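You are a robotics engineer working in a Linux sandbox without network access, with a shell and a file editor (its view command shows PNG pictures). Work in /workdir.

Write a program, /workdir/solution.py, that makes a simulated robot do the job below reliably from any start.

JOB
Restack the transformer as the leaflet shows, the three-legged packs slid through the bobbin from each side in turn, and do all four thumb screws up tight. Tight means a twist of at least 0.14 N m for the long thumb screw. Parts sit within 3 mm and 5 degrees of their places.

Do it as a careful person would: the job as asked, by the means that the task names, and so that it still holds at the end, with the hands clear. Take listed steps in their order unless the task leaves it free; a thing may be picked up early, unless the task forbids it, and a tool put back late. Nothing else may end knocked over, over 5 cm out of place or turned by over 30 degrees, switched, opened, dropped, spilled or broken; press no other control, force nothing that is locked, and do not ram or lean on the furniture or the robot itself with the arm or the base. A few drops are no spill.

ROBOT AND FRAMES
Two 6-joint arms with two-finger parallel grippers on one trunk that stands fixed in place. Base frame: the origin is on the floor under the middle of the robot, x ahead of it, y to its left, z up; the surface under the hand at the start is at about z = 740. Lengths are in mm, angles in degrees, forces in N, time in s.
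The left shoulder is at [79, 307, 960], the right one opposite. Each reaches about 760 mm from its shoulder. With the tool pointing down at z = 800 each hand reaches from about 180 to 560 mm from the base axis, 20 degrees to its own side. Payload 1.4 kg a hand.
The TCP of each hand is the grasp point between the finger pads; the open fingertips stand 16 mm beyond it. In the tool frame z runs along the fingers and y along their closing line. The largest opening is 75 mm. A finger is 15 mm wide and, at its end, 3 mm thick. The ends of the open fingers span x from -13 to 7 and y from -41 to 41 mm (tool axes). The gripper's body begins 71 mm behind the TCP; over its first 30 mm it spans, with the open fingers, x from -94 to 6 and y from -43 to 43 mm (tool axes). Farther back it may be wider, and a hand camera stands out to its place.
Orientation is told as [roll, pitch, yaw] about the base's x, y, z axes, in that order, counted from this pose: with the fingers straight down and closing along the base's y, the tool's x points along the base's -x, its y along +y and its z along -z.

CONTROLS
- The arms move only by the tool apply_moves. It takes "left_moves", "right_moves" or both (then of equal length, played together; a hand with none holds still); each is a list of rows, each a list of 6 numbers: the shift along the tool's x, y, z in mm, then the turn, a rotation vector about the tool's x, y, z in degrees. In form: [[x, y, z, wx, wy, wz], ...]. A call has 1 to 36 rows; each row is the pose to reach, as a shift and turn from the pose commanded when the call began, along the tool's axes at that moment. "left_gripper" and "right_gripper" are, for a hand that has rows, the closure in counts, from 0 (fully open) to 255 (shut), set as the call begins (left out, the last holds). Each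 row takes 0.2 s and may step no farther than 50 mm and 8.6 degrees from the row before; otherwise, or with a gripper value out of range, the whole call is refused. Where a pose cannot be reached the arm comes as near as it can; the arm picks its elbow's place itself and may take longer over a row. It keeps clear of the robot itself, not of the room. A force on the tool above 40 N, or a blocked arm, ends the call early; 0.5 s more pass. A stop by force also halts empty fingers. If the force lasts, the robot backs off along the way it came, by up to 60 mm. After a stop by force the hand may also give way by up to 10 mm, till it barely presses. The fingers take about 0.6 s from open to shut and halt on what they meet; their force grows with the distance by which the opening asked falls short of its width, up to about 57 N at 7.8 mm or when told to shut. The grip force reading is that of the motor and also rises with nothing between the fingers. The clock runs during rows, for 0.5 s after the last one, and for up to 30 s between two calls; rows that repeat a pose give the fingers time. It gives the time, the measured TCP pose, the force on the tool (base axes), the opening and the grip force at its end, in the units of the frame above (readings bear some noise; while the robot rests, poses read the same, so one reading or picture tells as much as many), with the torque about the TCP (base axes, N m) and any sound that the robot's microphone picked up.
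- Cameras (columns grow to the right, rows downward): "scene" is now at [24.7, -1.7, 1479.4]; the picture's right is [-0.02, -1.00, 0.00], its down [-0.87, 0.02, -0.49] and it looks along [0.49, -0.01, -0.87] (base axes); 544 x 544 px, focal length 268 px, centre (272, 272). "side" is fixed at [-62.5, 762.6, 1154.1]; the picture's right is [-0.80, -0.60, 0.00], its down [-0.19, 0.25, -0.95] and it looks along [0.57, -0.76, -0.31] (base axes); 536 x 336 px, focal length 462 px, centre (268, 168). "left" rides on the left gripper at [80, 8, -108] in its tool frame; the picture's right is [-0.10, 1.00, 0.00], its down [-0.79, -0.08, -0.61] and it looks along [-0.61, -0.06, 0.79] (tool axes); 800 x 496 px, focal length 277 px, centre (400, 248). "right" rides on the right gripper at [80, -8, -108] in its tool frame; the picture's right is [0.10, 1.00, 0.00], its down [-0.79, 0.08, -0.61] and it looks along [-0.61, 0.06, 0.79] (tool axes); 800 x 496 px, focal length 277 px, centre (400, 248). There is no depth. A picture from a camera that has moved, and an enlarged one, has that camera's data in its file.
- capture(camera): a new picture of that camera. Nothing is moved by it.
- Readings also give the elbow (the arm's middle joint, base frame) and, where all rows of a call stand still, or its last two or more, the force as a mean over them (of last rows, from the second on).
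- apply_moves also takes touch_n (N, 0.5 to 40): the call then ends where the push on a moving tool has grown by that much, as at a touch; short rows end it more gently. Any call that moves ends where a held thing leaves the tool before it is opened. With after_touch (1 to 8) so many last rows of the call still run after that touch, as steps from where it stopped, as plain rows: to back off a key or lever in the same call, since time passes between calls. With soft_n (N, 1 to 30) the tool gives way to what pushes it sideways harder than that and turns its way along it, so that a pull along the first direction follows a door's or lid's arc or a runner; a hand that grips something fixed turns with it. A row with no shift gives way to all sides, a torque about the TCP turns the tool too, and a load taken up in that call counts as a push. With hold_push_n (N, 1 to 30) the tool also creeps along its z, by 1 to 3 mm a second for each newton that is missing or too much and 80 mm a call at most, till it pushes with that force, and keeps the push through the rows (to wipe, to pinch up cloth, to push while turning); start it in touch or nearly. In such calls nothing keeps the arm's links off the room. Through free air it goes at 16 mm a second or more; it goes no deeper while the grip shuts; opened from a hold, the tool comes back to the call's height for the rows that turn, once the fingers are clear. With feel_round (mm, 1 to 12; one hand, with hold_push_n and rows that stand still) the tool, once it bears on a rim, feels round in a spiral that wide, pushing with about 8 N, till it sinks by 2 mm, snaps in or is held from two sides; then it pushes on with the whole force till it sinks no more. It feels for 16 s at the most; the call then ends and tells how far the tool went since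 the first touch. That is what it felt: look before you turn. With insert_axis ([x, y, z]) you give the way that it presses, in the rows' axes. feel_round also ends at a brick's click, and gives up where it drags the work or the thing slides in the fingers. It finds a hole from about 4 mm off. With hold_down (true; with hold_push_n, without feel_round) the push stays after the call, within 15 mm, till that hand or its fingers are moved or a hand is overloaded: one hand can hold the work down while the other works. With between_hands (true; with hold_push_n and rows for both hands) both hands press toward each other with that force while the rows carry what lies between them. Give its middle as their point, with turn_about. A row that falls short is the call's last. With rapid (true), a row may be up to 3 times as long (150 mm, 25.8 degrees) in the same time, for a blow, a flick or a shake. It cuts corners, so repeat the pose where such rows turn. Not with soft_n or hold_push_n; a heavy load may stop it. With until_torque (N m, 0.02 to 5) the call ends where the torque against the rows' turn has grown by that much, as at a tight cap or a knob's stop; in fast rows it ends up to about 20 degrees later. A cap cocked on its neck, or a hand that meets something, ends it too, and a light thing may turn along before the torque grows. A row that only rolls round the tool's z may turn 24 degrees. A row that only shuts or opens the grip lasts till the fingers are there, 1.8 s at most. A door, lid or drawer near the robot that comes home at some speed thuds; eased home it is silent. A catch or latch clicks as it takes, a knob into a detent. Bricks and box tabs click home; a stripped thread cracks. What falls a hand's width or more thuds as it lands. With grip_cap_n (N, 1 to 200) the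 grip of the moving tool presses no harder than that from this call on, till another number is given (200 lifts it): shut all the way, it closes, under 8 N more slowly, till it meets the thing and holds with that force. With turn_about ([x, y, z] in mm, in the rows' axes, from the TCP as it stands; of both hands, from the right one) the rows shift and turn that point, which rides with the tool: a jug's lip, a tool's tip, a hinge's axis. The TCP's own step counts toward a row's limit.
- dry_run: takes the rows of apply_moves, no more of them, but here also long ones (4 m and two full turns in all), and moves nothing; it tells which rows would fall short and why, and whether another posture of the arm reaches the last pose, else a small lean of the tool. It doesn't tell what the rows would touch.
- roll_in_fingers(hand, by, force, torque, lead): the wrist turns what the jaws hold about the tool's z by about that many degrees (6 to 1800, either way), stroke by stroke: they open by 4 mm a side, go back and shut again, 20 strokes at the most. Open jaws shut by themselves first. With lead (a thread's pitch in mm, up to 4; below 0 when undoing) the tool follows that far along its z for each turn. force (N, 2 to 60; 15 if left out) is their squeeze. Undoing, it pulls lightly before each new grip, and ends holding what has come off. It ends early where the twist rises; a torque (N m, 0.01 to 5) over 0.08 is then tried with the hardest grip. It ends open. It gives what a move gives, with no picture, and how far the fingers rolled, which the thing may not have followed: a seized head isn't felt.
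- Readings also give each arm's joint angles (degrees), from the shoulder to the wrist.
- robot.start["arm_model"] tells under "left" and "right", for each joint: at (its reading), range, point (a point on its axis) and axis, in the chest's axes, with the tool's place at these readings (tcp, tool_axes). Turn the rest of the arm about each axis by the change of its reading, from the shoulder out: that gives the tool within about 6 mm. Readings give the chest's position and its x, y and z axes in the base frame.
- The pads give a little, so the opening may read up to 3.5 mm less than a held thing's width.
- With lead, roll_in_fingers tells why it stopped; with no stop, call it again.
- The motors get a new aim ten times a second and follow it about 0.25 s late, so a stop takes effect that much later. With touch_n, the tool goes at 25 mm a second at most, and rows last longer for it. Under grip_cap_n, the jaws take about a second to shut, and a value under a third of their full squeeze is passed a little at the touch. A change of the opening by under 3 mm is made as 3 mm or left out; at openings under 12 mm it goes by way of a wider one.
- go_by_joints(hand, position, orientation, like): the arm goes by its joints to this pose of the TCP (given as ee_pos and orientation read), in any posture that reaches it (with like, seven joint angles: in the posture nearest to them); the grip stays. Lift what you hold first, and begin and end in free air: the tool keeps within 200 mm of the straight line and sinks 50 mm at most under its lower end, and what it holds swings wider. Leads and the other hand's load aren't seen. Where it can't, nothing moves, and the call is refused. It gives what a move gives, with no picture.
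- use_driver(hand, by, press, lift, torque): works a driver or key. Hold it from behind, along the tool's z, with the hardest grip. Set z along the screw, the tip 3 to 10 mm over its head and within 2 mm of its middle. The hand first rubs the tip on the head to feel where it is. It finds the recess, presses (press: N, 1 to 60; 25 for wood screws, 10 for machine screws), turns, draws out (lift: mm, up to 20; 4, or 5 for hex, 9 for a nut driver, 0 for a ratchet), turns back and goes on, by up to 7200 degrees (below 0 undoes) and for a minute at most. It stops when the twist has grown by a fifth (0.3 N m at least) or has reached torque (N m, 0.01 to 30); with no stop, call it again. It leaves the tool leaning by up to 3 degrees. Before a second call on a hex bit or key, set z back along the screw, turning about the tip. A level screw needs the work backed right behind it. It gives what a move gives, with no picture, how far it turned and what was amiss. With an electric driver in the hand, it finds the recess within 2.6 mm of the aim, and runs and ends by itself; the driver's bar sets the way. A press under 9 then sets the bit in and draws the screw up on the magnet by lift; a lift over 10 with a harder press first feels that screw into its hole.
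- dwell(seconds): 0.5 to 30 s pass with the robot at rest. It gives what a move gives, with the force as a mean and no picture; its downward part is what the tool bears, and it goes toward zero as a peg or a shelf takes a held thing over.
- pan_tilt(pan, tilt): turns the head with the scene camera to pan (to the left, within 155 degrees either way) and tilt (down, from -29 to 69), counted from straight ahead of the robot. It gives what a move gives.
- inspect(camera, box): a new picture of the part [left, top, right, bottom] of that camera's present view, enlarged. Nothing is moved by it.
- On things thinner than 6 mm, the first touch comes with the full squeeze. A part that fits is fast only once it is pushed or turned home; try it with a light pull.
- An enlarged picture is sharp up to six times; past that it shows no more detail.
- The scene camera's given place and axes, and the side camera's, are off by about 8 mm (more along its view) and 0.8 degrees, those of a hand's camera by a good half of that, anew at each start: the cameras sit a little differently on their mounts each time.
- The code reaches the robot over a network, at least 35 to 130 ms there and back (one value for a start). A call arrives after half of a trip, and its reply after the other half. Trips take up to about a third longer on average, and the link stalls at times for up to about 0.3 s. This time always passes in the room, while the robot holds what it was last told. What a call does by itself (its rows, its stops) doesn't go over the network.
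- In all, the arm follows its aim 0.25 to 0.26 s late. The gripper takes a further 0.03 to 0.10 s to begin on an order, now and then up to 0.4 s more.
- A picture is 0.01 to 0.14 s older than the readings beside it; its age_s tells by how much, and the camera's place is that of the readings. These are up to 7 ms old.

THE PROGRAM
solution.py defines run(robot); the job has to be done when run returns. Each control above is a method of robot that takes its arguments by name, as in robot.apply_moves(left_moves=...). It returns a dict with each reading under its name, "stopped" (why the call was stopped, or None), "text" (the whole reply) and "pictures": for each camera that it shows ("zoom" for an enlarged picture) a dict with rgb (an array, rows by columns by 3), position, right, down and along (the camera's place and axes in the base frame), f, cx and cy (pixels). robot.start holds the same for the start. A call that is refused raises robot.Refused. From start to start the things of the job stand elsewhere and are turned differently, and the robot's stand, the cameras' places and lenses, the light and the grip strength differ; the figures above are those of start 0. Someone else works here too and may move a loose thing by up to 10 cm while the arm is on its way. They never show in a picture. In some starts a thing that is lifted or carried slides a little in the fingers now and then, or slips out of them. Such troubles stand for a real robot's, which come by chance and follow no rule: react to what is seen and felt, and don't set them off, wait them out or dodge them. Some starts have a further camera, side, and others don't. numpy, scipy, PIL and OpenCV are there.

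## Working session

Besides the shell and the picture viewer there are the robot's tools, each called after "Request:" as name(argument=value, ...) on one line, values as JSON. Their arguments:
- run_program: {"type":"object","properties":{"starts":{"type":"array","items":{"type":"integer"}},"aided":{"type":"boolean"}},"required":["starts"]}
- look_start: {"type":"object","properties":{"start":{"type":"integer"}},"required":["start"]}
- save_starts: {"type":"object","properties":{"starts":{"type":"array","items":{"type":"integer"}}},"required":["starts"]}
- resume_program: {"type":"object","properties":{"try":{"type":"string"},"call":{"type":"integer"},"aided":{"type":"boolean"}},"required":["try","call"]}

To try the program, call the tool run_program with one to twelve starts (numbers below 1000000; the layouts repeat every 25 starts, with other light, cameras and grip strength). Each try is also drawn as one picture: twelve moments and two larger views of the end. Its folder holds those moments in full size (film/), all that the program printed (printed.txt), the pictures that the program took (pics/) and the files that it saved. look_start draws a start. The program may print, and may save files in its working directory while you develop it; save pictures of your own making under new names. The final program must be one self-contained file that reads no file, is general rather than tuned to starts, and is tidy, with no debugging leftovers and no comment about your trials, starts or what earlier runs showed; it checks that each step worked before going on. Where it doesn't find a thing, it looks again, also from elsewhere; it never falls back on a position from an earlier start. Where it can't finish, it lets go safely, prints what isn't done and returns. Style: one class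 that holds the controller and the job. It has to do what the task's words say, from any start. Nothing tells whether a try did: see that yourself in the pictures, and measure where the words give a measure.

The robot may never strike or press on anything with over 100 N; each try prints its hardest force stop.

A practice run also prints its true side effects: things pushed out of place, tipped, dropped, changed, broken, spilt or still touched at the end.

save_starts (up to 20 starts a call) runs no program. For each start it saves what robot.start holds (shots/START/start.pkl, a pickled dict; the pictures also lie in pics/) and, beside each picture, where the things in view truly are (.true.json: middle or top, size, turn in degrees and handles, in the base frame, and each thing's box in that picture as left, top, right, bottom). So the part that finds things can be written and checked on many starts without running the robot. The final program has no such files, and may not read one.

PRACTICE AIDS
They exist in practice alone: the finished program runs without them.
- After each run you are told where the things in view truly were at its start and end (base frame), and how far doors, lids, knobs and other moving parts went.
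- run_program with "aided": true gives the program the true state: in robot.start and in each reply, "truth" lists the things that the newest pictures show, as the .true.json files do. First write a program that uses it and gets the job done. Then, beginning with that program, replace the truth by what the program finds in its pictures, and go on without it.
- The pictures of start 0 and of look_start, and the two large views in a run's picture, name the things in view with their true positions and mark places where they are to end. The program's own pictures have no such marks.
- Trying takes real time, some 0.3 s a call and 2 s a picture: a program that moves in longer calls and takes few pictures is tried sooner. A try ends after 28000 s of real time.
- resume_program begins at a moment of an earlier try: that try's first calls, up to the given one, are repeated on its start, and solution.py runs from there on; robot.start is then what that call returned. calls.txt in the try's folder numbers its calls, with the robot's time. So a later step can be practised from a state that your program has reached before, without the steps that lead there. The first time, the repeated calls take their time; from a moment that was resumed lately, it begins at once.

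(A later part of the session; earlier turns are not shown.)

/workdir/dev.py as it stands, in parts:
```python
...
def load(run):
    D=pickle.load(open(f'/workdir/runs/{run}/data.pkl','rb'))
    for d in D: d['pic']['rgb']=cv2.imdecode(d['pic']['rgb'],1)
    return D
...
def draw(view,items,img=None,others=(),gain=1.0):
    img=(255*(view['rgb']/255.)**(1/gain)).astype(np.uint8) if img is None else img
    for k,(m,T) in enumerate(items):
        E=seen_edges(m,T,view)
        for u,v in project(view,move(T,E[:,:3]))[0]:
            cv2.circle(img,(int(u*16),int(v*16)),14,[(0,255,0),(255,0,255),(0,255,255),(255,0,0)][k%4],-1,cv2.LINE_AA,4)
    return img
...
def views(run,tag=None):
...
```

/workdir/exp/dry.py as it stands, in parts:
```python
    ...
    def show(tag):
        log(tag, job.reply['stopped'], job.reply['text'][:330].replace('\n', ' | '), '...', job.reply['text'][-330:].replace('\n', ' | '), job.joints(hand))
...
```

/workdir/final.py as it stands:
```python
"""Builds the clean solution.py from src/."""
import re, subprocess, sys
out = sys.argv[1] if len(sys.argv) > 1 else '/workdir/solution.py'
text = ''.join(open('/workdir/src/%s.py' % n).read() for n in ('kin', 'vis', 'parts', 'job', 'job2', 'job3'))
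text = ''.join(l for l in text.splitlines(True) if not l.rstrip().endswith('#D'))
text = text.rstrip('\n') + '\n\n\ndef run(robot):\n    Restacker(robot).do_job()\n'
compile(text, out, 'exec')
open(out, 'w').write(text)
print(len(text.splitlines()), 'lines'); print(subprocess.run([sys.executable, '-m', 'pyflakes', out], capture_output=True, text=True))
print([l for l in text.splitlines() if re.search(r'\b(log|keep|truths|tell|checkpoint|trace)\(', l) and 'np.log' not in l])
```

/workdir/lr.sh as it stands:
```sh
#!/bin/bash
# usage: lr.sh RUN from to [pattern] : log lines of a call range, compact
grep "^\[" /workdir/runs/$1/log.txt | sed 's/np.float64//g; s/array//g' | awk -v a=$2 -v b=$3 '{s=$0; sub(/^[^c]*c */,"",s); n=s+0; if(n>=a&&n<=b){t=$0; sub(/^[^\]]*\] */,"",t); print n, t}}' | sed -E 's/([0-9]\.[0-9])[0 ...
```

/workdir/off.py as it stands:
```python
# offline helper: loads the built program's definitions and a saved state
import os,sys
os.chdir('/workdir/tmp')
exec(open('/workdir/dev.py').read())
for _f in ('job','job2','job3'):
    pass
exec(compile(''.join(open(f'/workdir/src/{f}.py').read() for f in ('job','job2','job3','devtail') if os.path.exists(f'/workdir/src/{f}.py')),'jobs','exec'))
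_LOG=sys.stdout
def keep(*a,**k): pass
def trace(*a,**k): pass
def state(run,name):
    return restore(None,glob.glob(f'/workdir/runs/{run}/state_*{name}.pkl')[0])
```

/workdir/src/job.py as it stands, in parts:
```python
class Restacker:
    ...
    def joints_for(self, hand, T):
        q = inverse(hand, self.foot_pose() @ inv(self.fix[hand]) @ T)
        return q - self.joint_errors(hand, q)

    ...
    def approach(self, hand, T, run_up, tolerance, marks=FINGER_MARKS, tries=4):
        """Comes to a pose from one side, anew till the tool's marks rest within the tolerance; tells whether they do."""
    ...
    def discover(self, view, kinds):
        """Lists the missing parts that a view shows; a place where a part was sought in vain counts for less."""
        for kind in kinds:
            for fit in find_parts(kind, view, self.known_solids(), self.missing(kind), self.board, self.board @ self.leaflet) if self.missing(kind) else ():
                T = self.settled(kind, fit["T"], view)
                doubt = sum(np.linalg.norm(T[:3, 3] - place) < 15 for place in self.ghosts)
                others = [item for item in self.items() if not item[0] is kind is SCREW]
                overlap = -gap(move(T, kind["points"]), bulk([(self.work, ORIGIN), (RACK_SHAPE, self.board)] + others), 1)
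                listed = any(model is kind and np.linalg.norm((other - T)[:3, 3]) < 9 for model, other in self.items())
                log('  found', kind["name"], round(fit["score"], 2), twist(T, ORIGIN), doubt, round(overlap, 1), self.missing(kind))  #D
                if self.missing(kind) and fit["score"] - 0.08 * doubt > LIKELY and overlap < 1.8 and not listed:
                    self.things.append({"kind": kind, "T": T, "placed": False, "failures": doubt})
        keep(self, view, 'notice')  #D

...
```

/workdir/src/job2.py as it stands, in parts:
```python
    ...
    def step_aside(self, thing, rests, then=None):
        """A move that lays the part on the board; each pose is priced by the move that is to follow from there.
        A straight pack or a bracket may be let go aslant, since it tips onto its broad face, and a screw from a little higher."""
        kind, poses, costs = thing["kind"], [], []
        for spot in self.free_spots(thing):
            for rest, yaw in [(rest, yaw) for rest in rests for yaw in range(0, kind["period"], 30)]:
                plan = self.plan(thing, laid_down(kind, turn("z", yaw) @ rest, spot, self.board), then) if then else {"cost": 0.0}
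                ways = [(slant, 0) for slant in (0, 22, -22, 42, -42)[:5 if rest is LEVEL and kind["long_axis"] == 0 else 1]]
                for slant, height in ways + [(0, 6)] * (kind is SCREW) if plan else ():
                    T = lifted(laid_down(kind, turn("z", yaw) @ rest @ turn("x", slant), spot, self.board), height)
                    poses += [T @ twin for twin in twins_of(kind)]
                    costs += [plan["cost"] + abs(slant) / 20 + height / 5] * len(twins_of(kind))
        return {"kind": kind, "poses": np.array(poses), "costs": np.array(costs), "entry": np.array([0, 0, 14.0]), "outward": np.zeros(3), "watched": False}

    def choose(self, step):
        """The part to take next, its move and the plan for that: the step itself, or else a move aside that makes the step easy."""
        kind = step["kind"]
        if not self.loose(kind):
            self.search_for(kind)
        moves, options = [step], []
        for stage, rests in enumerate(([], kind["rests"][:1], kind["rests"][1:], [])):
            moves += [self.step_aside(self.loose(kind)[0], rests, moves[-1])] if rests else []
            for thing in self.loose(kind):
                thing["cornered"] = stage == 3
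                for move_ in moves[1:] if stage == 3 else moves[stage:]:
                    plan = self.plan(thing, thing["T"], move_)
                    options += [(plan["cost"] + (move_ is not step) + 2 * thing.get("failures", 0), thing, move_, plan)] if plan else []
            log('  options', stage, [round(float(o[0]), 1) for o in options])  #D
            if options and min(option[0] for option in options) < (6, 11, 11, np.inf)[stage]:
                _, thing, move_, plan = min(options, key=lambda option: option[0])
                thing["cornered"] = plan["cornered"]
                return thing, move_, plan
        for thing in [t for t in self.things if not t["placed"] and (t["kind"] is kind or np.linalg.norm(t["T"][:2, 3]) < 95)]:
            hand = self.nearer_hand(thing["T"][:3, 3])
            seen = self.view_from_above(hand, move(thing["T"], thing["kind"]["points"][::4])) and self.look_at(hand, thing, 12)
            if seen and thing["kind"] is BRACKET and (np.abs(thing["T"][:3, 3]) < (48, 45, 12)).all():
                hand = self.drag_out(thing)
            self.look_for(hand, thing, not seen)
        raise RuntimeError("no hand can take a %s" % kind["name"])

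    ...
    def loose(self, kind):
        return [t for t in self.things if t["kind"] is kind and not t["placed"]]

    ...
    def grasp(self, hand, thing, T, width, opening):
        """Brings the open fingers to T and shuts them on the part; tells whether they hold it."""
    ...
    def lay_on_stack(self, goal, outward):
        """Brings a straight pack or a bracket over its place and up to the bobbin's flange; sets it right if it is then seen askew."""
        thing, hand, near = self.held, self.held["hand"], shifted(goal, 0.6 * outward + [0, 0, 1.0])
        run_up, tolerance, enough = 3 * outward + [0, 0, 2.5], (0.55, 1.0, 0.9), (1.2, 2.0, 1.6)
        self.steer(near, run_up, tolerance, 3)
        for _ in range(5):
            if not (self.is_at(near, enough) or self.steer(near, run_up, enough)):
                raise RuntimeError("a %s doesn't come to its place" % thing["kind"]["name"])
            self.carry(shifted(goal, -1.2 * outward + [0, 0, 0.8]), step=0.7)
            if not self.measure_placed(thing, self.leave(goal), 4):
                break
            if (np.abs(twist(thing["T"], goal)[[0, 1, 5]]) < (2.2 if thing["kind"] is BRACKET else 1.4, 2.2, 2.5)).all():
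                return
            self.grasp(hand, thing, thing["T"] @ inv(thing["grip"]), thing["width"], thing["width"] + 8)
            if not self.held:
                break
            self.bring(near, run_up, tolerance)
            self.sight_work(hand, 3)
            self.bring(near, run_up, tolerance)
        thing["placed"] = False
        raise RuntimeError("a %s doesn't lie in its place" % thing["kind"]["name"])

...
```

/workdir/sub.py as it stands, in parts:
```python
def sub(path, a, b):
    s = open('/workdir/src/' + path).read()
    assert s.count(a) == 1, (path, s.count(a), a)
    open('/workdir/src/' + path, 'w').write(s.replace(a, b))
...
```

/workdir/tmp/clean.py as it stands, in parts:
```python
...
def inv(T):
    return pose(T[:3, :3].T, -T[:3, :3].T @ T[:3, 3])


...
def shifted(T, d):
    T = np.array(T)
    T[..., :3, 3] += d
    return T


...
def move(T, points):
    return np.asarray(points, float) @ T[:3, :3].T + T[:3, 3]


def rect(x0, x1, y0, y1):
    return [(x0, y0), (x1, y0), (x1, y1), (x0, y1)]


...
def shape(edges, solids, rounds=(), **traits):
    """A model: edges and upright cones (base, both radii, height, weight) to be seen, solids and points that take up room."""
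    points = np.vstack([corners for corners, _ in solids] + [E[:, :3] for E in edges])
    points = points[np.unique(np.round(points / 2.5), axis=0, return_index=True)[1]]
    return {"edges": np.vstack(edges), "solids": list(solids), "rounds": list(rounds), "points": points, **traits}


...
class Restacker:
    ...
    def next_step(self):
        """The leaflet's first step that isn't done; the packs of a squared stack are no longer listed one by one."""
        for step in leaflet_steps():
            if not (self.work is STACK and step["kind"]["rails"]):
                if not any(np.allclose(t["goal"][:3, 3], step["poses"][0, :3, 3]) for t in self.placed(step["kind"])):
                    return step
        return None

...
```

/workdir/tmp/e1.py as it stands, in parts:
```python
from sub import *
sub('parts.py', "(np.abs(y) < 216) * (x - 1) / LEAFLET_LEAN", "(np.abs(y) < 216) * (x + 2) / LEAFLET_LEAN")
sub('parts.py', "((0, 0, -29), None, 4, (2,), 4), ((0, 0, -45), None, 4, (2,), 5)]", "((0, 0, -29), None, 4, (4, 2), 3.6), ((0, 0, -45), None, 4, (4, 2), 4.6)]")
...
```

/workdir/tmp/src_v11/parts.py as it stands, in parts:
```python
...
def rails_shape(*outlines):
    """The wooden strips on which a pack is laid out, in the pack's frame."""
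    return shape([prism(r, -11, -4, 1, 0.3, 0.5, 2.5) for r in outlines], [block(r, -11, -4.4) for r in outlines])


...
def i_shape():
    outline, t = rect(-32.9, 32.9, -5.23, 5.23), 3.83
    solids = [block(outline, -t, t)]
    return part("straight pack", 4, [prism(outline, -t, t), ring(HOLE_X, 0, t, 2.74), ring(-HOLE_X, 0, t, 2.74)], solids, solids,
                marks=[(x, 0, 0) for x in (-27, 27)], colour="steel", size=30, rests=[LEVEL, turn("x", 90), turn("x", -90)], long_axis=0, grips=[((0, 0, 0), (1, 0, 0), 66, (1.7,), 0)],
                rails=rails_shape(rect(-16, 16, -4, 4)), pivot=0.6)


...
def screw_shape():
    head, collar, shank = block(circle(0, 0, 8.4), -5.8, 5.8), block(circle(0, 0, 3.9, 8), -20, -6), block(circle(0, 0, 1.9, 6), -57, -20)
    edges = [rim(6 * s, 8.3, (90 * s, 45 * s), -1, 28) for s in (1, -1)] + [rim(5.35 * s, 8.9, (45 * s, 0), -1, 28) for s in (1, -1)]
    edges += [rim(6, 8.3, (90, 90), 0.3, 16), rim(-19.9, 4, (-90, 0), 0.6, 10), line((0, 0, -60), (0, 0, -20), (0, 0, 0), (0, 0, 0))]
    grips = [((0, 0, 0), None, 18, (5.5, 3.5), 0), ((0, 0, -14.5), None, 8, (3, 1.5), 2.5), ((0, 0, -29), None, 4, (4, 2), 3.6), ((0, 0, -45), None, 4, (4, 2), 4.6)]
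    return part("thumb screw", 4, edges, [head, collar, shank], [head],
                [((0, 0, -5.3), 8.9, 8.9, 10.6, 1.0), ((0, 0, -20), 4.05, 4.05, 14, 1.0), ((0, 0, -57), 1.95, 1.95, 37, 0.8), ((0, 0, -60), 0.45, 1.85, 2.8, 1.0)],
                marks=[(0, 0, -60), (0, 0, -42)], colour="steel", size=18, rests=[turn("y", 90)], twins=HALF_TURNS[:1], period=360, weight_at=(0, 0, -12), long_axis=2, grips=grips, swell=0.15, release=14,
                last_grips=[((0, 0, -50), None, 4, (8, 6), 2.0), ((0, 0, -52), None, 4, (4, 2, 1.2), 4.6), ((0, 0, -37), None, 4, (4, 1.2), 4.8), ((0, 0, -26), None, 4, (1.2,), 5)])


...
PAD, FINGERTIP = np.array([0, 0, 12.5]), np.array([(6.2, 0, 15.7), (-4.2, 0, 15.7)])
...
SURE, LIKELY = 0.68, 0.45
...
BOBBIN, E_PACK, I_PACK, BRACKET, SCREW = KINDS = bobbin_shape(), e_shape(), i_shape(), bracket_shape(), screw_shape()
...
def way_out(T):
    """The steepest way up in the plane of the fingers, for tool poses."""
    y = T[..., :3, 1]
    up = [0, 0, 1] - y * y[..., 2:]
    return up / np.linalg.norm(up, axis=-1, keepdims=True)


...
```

```bash
cd /workdir && for r in runs/04[3457]_start*; do b=$(basename $r); W=90 ./lr.sh $b 0 3000 "placed straight|placed bracket|at pick|gripped|STEP|ASIDE|SQUARE|TROUBLE" | awk -v b=$b '{ if (prev ~ /placed/ && $0 ~ /at pick/) {getline g; getline n; print b, prev, "|", $0, "|", g, "|", n}; prev=$0}'; done | sed 's/straight pack/I/g' | cut -c1-200; W=200 ./lr.sh 047_start222 436 448 | tail -14; W=160 ./lr.sh 047_start223 938 946; grep -E "^[0-9]* *(9[0-9]|100)\b" runs/047_start216/calls.txt | cut -c1-160 | head -12
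cat > t97.py <<'E'
exec(open('/workdir/off.py').read())
def log(*a): pass
run='047_start216'; ims=[]
for v in views(run):
    if v['call'] in (90,94,123,130,160) and v['tag'] in ('work','left'):
        print(v['call'],v['tag']); im=draw(v,[],gain=1.3); ims.append(cv2.resize(im,(600,int(600*im.shape[0]/im.shape[1])),interpolation=cv2.INTER_AREA))
show(ims,2)
E
export OMP_NUM_THREADS=1; python3 t97.py
```

```text
043_start14 272 placed I 0.5 127 [-1.5 0.9 0.2] | 274 at pick [0.1 0.2 0.5 -0.0 0.1 0.1] | 275 gripped 65.0 50.8 | 285 placed I 0.5 136 [-0.5 -0.3 -0.2]
043_start17 102 placed I 0.5 136 [-1.4 -0.2 -0.0] | 103 at pick [-0.4 -0.3 -0.5 -0.0 0.4 -0.0] | 104 gripped 65.0 50.9 | 116 placed I 0.5 136 [-0.6 1.1 -0.0]
043_start17 279 placed I 0.4 136 [-1.5 -3.0 0.1] | 283 at pick [0.4 -1.0 -0.7 -0.1 -0.0 -0.1] | 284 gripped 65.0 51.2 | 293 placed I 0.4 132 [-0.7 0.9 -0.2 ]
043_start20 104 placed I 0.6 136 [-1.4 -0.1 0.0] | 105 at pick [-0.2 0.4 0.5 0.1 0.3 0. ] | 106 gripped 64.9 51.7 | 117 placed I 0.6 136 [0.2 0.2 0.1]
043_start23 273 placed I 0.4 127 [0.2 2.2 -0.2] | 274 at pick [0.5 0.4 0.2 0.2 0.2 -0.1] | 275 gripped 65.0 57.7 | 285 placed I 0.5 132 [0.5 1.2 0.5]
043_start24 210 placed I 0.5 130 [-1.5 -0.4 -0.2] | 211 at pick [-0.9 -0.0 0.4 -0.1 0.1 -0.1 ] | 212 gripped 65.0 55.0 | 222 placed I 0.5 127 [-1.8 -0.7 0.0]
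043_start24 360 placed bracket 0.4 156 [3.4 -0.5 0.1] | 361 at pick [-0.6 -0.1 -0.2 -0.2 0.4 -0.0] | 362 gripped 1.3 55.2 | 371 placed bracket 0.5 166 [-0.9 0.8 0.0]
045_start101 335 placed bracket 0.4 150 [-2.6 0.5 -0.0] | 336 at pick [-0.1 0.0 0.0 0.0 0.1 0.1] | 337 gripped 1.4 59.3 | 344 placed bracket 0.4 131 [-0.9 0.7 -0.2]
045_start112 111 placed I 0.5 136 [-1.4 -0.6 0.0] | 112 at pick [-0.1 0.2 -0.4 0.0 -0.0 0.0] | 113 gripped 65.0 54.0 | 124 placed I 0.5 136 [0.0 0.4 -0.2 ]
045_start112 217 placed I 0.4 65 [0.1 -2.4 -0.5] | 221 at pick [-2.6 2. -3.0 -0.2 0.6 0.2] | 222 gripped 65.4 54.2 | 235 placed I 0.2 55 [2.0 2.1 -0.2]
045_start115 353 placed I 0.4 136 [-2.0 0.7 0.2 ] | 357 at pick [0.6 -3.2 0.7 -0.4 -0.0 -0.1] | 358 gripped 65.1 58.6 | 371 placed I 0.4 136 [-1.7 -0.4 0.3]
045_start119 106 placed I 0.6 127 [-2.8 -0.8 0.0] | 108 at pick [-0.8 -0.5 -0.4 -0.1 0.2 -0.1] | 109 gripped 65.0 52.3 | 115 TROUBLE a I doesn't come to its place [] 
045_start119 213 placed I 0.4 136 [-1.4 1.0 0.0] | 217 at pick [0.9 0.6 -0.1 -0.1 0.0 0.4] | 218 gripped 65.0 52.1 | 228 placed I 0.4 136 [-0.8 0.9 -0.3]
047_start212 359 placed bracket 0.4 144 [-3.4 0.1 0.0] | 360 at pick [-1.0 0.4 0.1 -0.0 0.0 -0.0] | 361 gripped 1.4 54.4 | 370 placed bracket 0.5 149 [0.1 0.2 -0.0]
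047_start214 150 placed I 0.5 127 [-1.4 1.5 0.2] | 151 at pick [0.3 -0. 0.2 -0.1 0.0 -0.0] | 152 gripped 65.1 50.5 | 163 placed I 0.4 136 [-0.5 0.6 0.4]
047_start215 235 placed I 0.4 136 [-1.5 0.8 1.3] | 236 at pick [-0.4 0.1 0.1 0.1 -0.2 0.2] | 237 gripped 65.0 58.4 | 246 placed I 0.4 136 [-1.0 -0.2 0.8]
047_start216 94 placed I 0.6 136 [-2.0 -0.3 -0.1] | 98 at pick [-5.3 2.1 -1.5 0.4 1.3 0.2 ] | 99 gripped 42.5 51.1 | 101 TROUBLE a I doesn't lie in its place [] 
047_start219 142 placed I 0.4 136 [-1.8 -0.1 -0.3] | 143 at pick [-0.9 -0.2 0.1 -0.0 0.3 -0.2] | 144 gripped 65.0 51.8 | 152 placed I 0.4 136 [-0.2 -1.1 0.0]
047_start222 86 placed I 0.5 136 [-1.6 -1. 0.2] | 87 at pick [-0.7 0.0 0.6 -0.1 0.2 -0.0] | 88 gripped 65.0 54.7 | 95 placed I 0.6 136 [-0.7 -0.8 -0.0]
047_start222 171 placed I 0.4 136 [-1.9 -0.7 -0.2 ] | 173 at pick [-1.0 -0.0 0.0 0.0 0.0 0.0] | 174 gripped 65.0 55.1 | 182 placed I 0.4 136 [-0.5 -0.1 -0.0]
047_start223 102 placed I 0.6 136 [-1.7 -0.5 -0.2] | 104 at pick [-0.0 0.4 -0.7 -0.0 0.1 0.4] | 105 gripped 65.0 56.9 | 118 placed I 0.6 136 [0.8 0.3 -0.2]
047_start223 433 placed bracket 0.4 155 [3.1 0.6 0.0] | 436 at pick [-0.3 0.5 0.2 0.1 0.0 0.2 ] | 437 gripped 1.1 57.2 | 447 placed bracket 0.5 144 [0.9 0.7 0.0]
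438 placed bracket 0.4 122 [-1.5 0.6 0.0]
438 placed bracket 0.4 135 [-0.2 -0.3 0.2]
441 squeezed 61.7 9.5 []
444 work right 0.6 262 [0.8 1.3 1.5 0.1 -0.2 0.0]
444 placed bracket 0.4 122 [-1.6 0.7 0.1]
444 placed bracket 0.4 134 [-0.3 -0.5 -0.2]
444 options 0 [16.7, 11.7, 4.7, 5.3]
444 STEP thumb screw right 4.7 [173.5 -213.4 -25. 51.6 71.1 -58.3 ] [-4. 68. 54. 50. 69. 66.] [22. 23. 139. -48. 54. -15.]
446 board 0.5 341 [1.1 -4.7 0.5 -0.0 -0.5 -0.3]
446 refit thumb screw 0.7 127 [-0.7 1.0 0.2 1.6 0.5 -2.4]
447 STOP stopped in row 27 (right hand): the force on the tool passed its limit at 40 N (the readings are from after the stop); the commanded pose is now the measured one clock: 704.7 | left_ee_pos: [
447 TROUBLE the right arm was stopped: stopped in row 27 (right hand): the force on the tool passed its limit at 40 N (the readings are from after the stop); the commanded pose is now the measured one
938 work left 0.5 429 [-1.1 0.8 -0.0 0.4 0.0 -0.4 ]
939 circle -90 ax 0.0 o 32.1 0.0 miss [-0.9 1. 0.4 0.3 0.2 0. ] [] []
940 work left 0.5 503 [-0.3 -0.4 -0.3 0.1 0.0 -0.0]
940 head 0.5 84 [27.7 21.9 57.7] []
941 circle -25 ax -0.0 o 32.1 0.0 miss [-2. -0.4 -0.4 -0.1 0.4 -0.2] [] []
942 work left 0.4 434 [2.6 -1.8 2.0 -0.4 -0.2 0.1]
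942 head 0.6 77 [27.6 22.1 58.5] []
943 circle 40 ax -0.0 o 32.1 0.0 miss [0.1 -1.5 3.5 -0.2 0.2 -0.2] [] []
944 work left 0.1 234 [-8.5 11.5 -16.6 -0.9 0.2 0.6]
944 TROUBLE the foot doesn't show in the left hand's picture [] 
43 90.3 s apply_moves
44 90.4 s inspect
45 94.9 s apply_moves
46 99.7 s apply_moves
47 100.7 s apply_moves
48 100.8 s inspect
90 164.7 s inspect
91 166.2 s apply_moves
92 167.4 s apply_moves
93 168.6 s apply_moves
94 168.7 s inspect
95 171.1 s apply_moves
90 work
94 left
123 work
130 work
160 work
```

View /workdir/tmp/a.png

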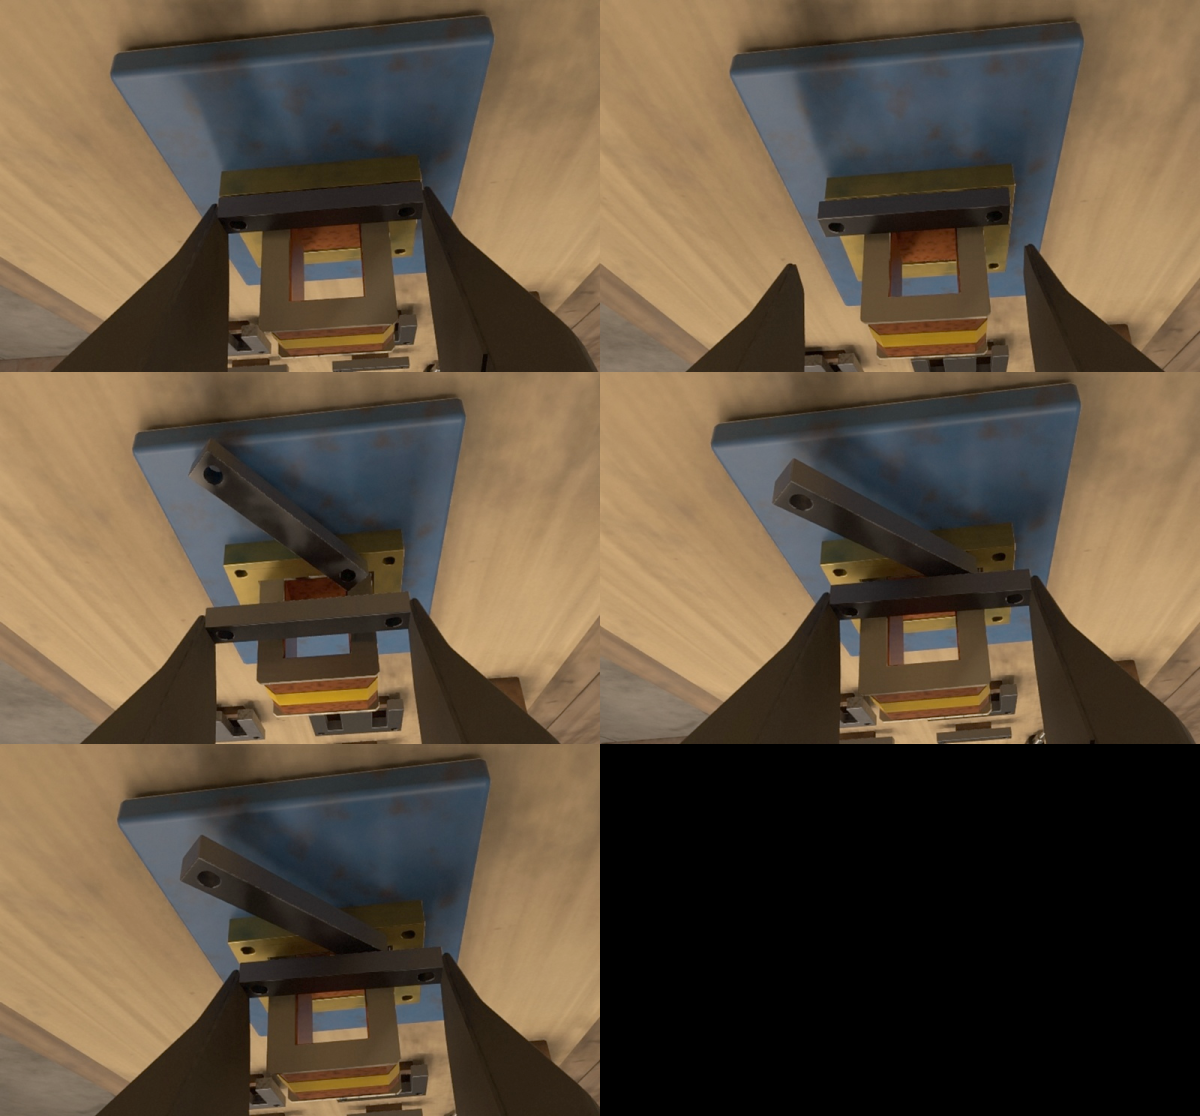

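```bash
cd /workdir && python3 - <<'E'
from sub import *
sub('job2.py','''            self.grasp(hand, thing, thing["T"] @ inv(thing["grip"]), thing["width"], thing["width"] + 8)
            if not self.held:
                break
''','''            T = thing["T"] @ inv(thing["grip"])
            self.approach(hand, shifted(T, 13 * way_out(T)), 7 * way_out(T), 1.5, tries=3)
            if not self.grasp(hand, thing, T, thing["width"], thing["width"] + 8):
                break
''')
sub('job.py','''> LIKELY and overlap < 1.8 and not listed:''','''> LIKELY and overlap < (3.0 if fit["score"] > 0.65 else 1.8) and not listed:''')
sub('parts.py','''                rails=rails_shape(rect(-16, 16, -4, 4)), pivot=0.6)''','''                last_grips=[((x, 0, 0), (0, 1, 0), 10, (1.7,), 1 + abs(x) / 20) for x in (0, 12, -12, 24, -24)],
                rails=rails_shape(rect(-16, 16, -4, 4)), pivot=0.6)''')
sub('job2.py','''        moves, options = [step], []
''','''        moves, options = [step], []
        strays = [t for t in self.loose(kind) if (np.abs(t["T"][:2, 3]) < (50, 62)).all() and t.get("failures", 0) < 3]
''')
sub('job2.py','''            for thing in self.loose(kind):
                thing["cornered"] = stage == 3''','''            for thing in strays or self.loose(kind):
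                thing["cornered"] = stage == 3''')
sub('job2.py','''        """The part to take next, its move and the plan for that: the step itself, or else a move aside that makes the step easy."""''',
'''        """The part to take next, its move and the plan for that: the step itself, or else a move aside that makes the step easy.
        A part that has strayed onto the foot goes first."""''')
E
cat > t98.py <<'E'
exec(open('/workdir/off.py').read())
def log(*a):
    if a[0] in ('  found','  options'): print(*a)
run='047_start216'; job=state(run,'p2')
for v in views(run):
    if v['call']==112 and v['tag']=='notice': break
job.things=[dict(t,kind=KINDS[t['kind']]) for t in v['things']]
job.things=[t for t in job.things if not (t['kind'] is I_PACK and t['T'][0,3]>150)]
job.discover(v,[I_PACK])
print([(t['T'][:3,3].round()) for t in job.loose(I_PACK)])
t0=time.time(); th,mv,p=job.choose(job.next_step()); print(time.time()-t0, th['T'][:3,3], p['hand'],p['width'],p['opening'],p['cost'],move(inv(th['T']),move(p['pick'],PAD)).round(),p['goal'][:3,3].round(),job.joints_for(p['hand'],p['pick']).round())
E
export OMP_NUM_THREADS=1; time python3 t98.py
```

```text
  found straight pack 0.8 [ -5.51  44.45   0.7    0.58   4.53 137.24] 0 2.6 1
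  found straight pack 0.59 [209.61 -33.87 -23.22   0.     0.    82.49] 0 -1 0
  found straight pack 0.59 [ 195.89 -137.6   -23.21    0.      0.     82.69] 0 -1 0
  found straight pack 0.58 [ 198.68 -116.72  -23.23    0.      0.     82.4 ] 0 -1 0
  found straight pack 0.55 [240.3  198.43 -23.23   0.     0.    82.96] 0 -1 0
[array([ 11., 256., -11.]), array([  10., -255.,  -11.]), array([ -95., -255.,  -11.]), array([-6., 44.,  1.])]
  options 0 []
  options 1 []
  options 2 []
  options 3 [7.7]
13.945358514785767 [-5.51 44.45  0.7 ] left 10 22 6.745756499626001 [-0. -0.  4.] [-125.   75.  -18.] [-29.  44.  92.   9. 102.   9.]
real	0m20.622s
user	0m20.116s
sys	0m0.318s
```

```bash
cd /workdir && python3 - <<'E'
import re
# wrap over-long lines of keyword arguments at a top-level comma
for name in ('parts','job','job2','job3','vis','kin'):
    p=f'src/{name}.py'; out=[]
    for l in open(p).read().split('\n'):
        while len(l)>160 and not l.endswith('#D') and name=='parts':
            ind=len(l)-len(l.lstrip()); cuts=[m.start() for m in re.finditer(r', (?=[a-z_]+=)',l) if m.start()<150 and l[:m.start()].count('(')==l[:m.start()].count(')') and l[:m.start()].count('[')==l[:m.start()].count(']')]
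            if not cuts or ind!=16: break
            out.append(l[:cuts[-1]+1]); l=' '*ind+l[cuts[-1]+2:]
        out.append(l)
    open(p,'w').write('\n'.join(out))
from sub import *
sub('parts.py','''((0, 0, -52), None, 4, (4, 2, 1.2), 4.6), ((0, 0, -37)''','''((0, 0, -52), None, 4, (4, 2, 1.2), 4.6),
                            ((0, 0, -37)''')
sub('parts.py','''(3, 1.5), 2.5), ((0, 0, -29)''','''(3, 1.5), 2.5),
             ((0, 0, -29)''')
sub('parts.py','''4.05, 4.05, 14, 1.0), ((0, 0, -57)''','''4.05, 4.05, 14, 1.0),
                 ((0, 0, -57)''')
E
python3 final.py | head -1; python3 unused.py solution.py; grep -n "#" solution.py | grep -v "# ---" | cut -c1-170; grep -nE "open\(|pickle|import |print\(|truth|aided" solution.py | cut -c1-150; grep -c "^class " solution.py; python3 - <<'E'
import runpy,pickle
m=runpy.run_path('/workdir/solution.py')
class R:
    start=pickle.load(open('/workdir/shots/0/start.pkl','rb'))
    class Refused(Exception): pass
j=m['Restacker'](R()); print(j.next_step()['kind']['name'], [ (k['name'],len(k['grips']),len(k['last_grips'])) for k in m['KINDS']])
E
rm -rf tmp/src_v12; cp -r src tmp/src_v12; cp solution.py tmp/solution_v12.py
```

```text
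2474 lines
undefined set()
longest [(168, 579), (162, 2178), (162, 654), (160, 1668), (160, 1666), (159, 1255), (156, 2142), (156, 1610), (156, 1435), (156, 835), (152, 1845), (152, 1495)]
150:WRIST_LAG = 0.45  # rows
570:AIMED_TWIST = 0.2  # N m beyond the joints' friction; 0.14 is asked for
796:        if kind is BOBBIN:  # a flange hides the coil
1690:        if known and off_board(T):  # a grazing look tells little about the distance
2:from contextlib import suppress
3:from functools import lru_cache
5:import numpy as np
6:import cv2
7:from scipy.spatial import ConvexHull
8:from scipy.spatial.transform import Rotation as Rot
2453:                print("While standing clear:", mishap)
2469:            print("Not done: %s (%s)." % (self.left_to_do(), trouble or "no grip on it worked"))
1
bobbin [('bobbin', 3, 0), ('three-legged pack', 1, 0), ('straight pack', 1, 5), ('bracket', 7, 0), ('thumb screw', 4, 4)]
```

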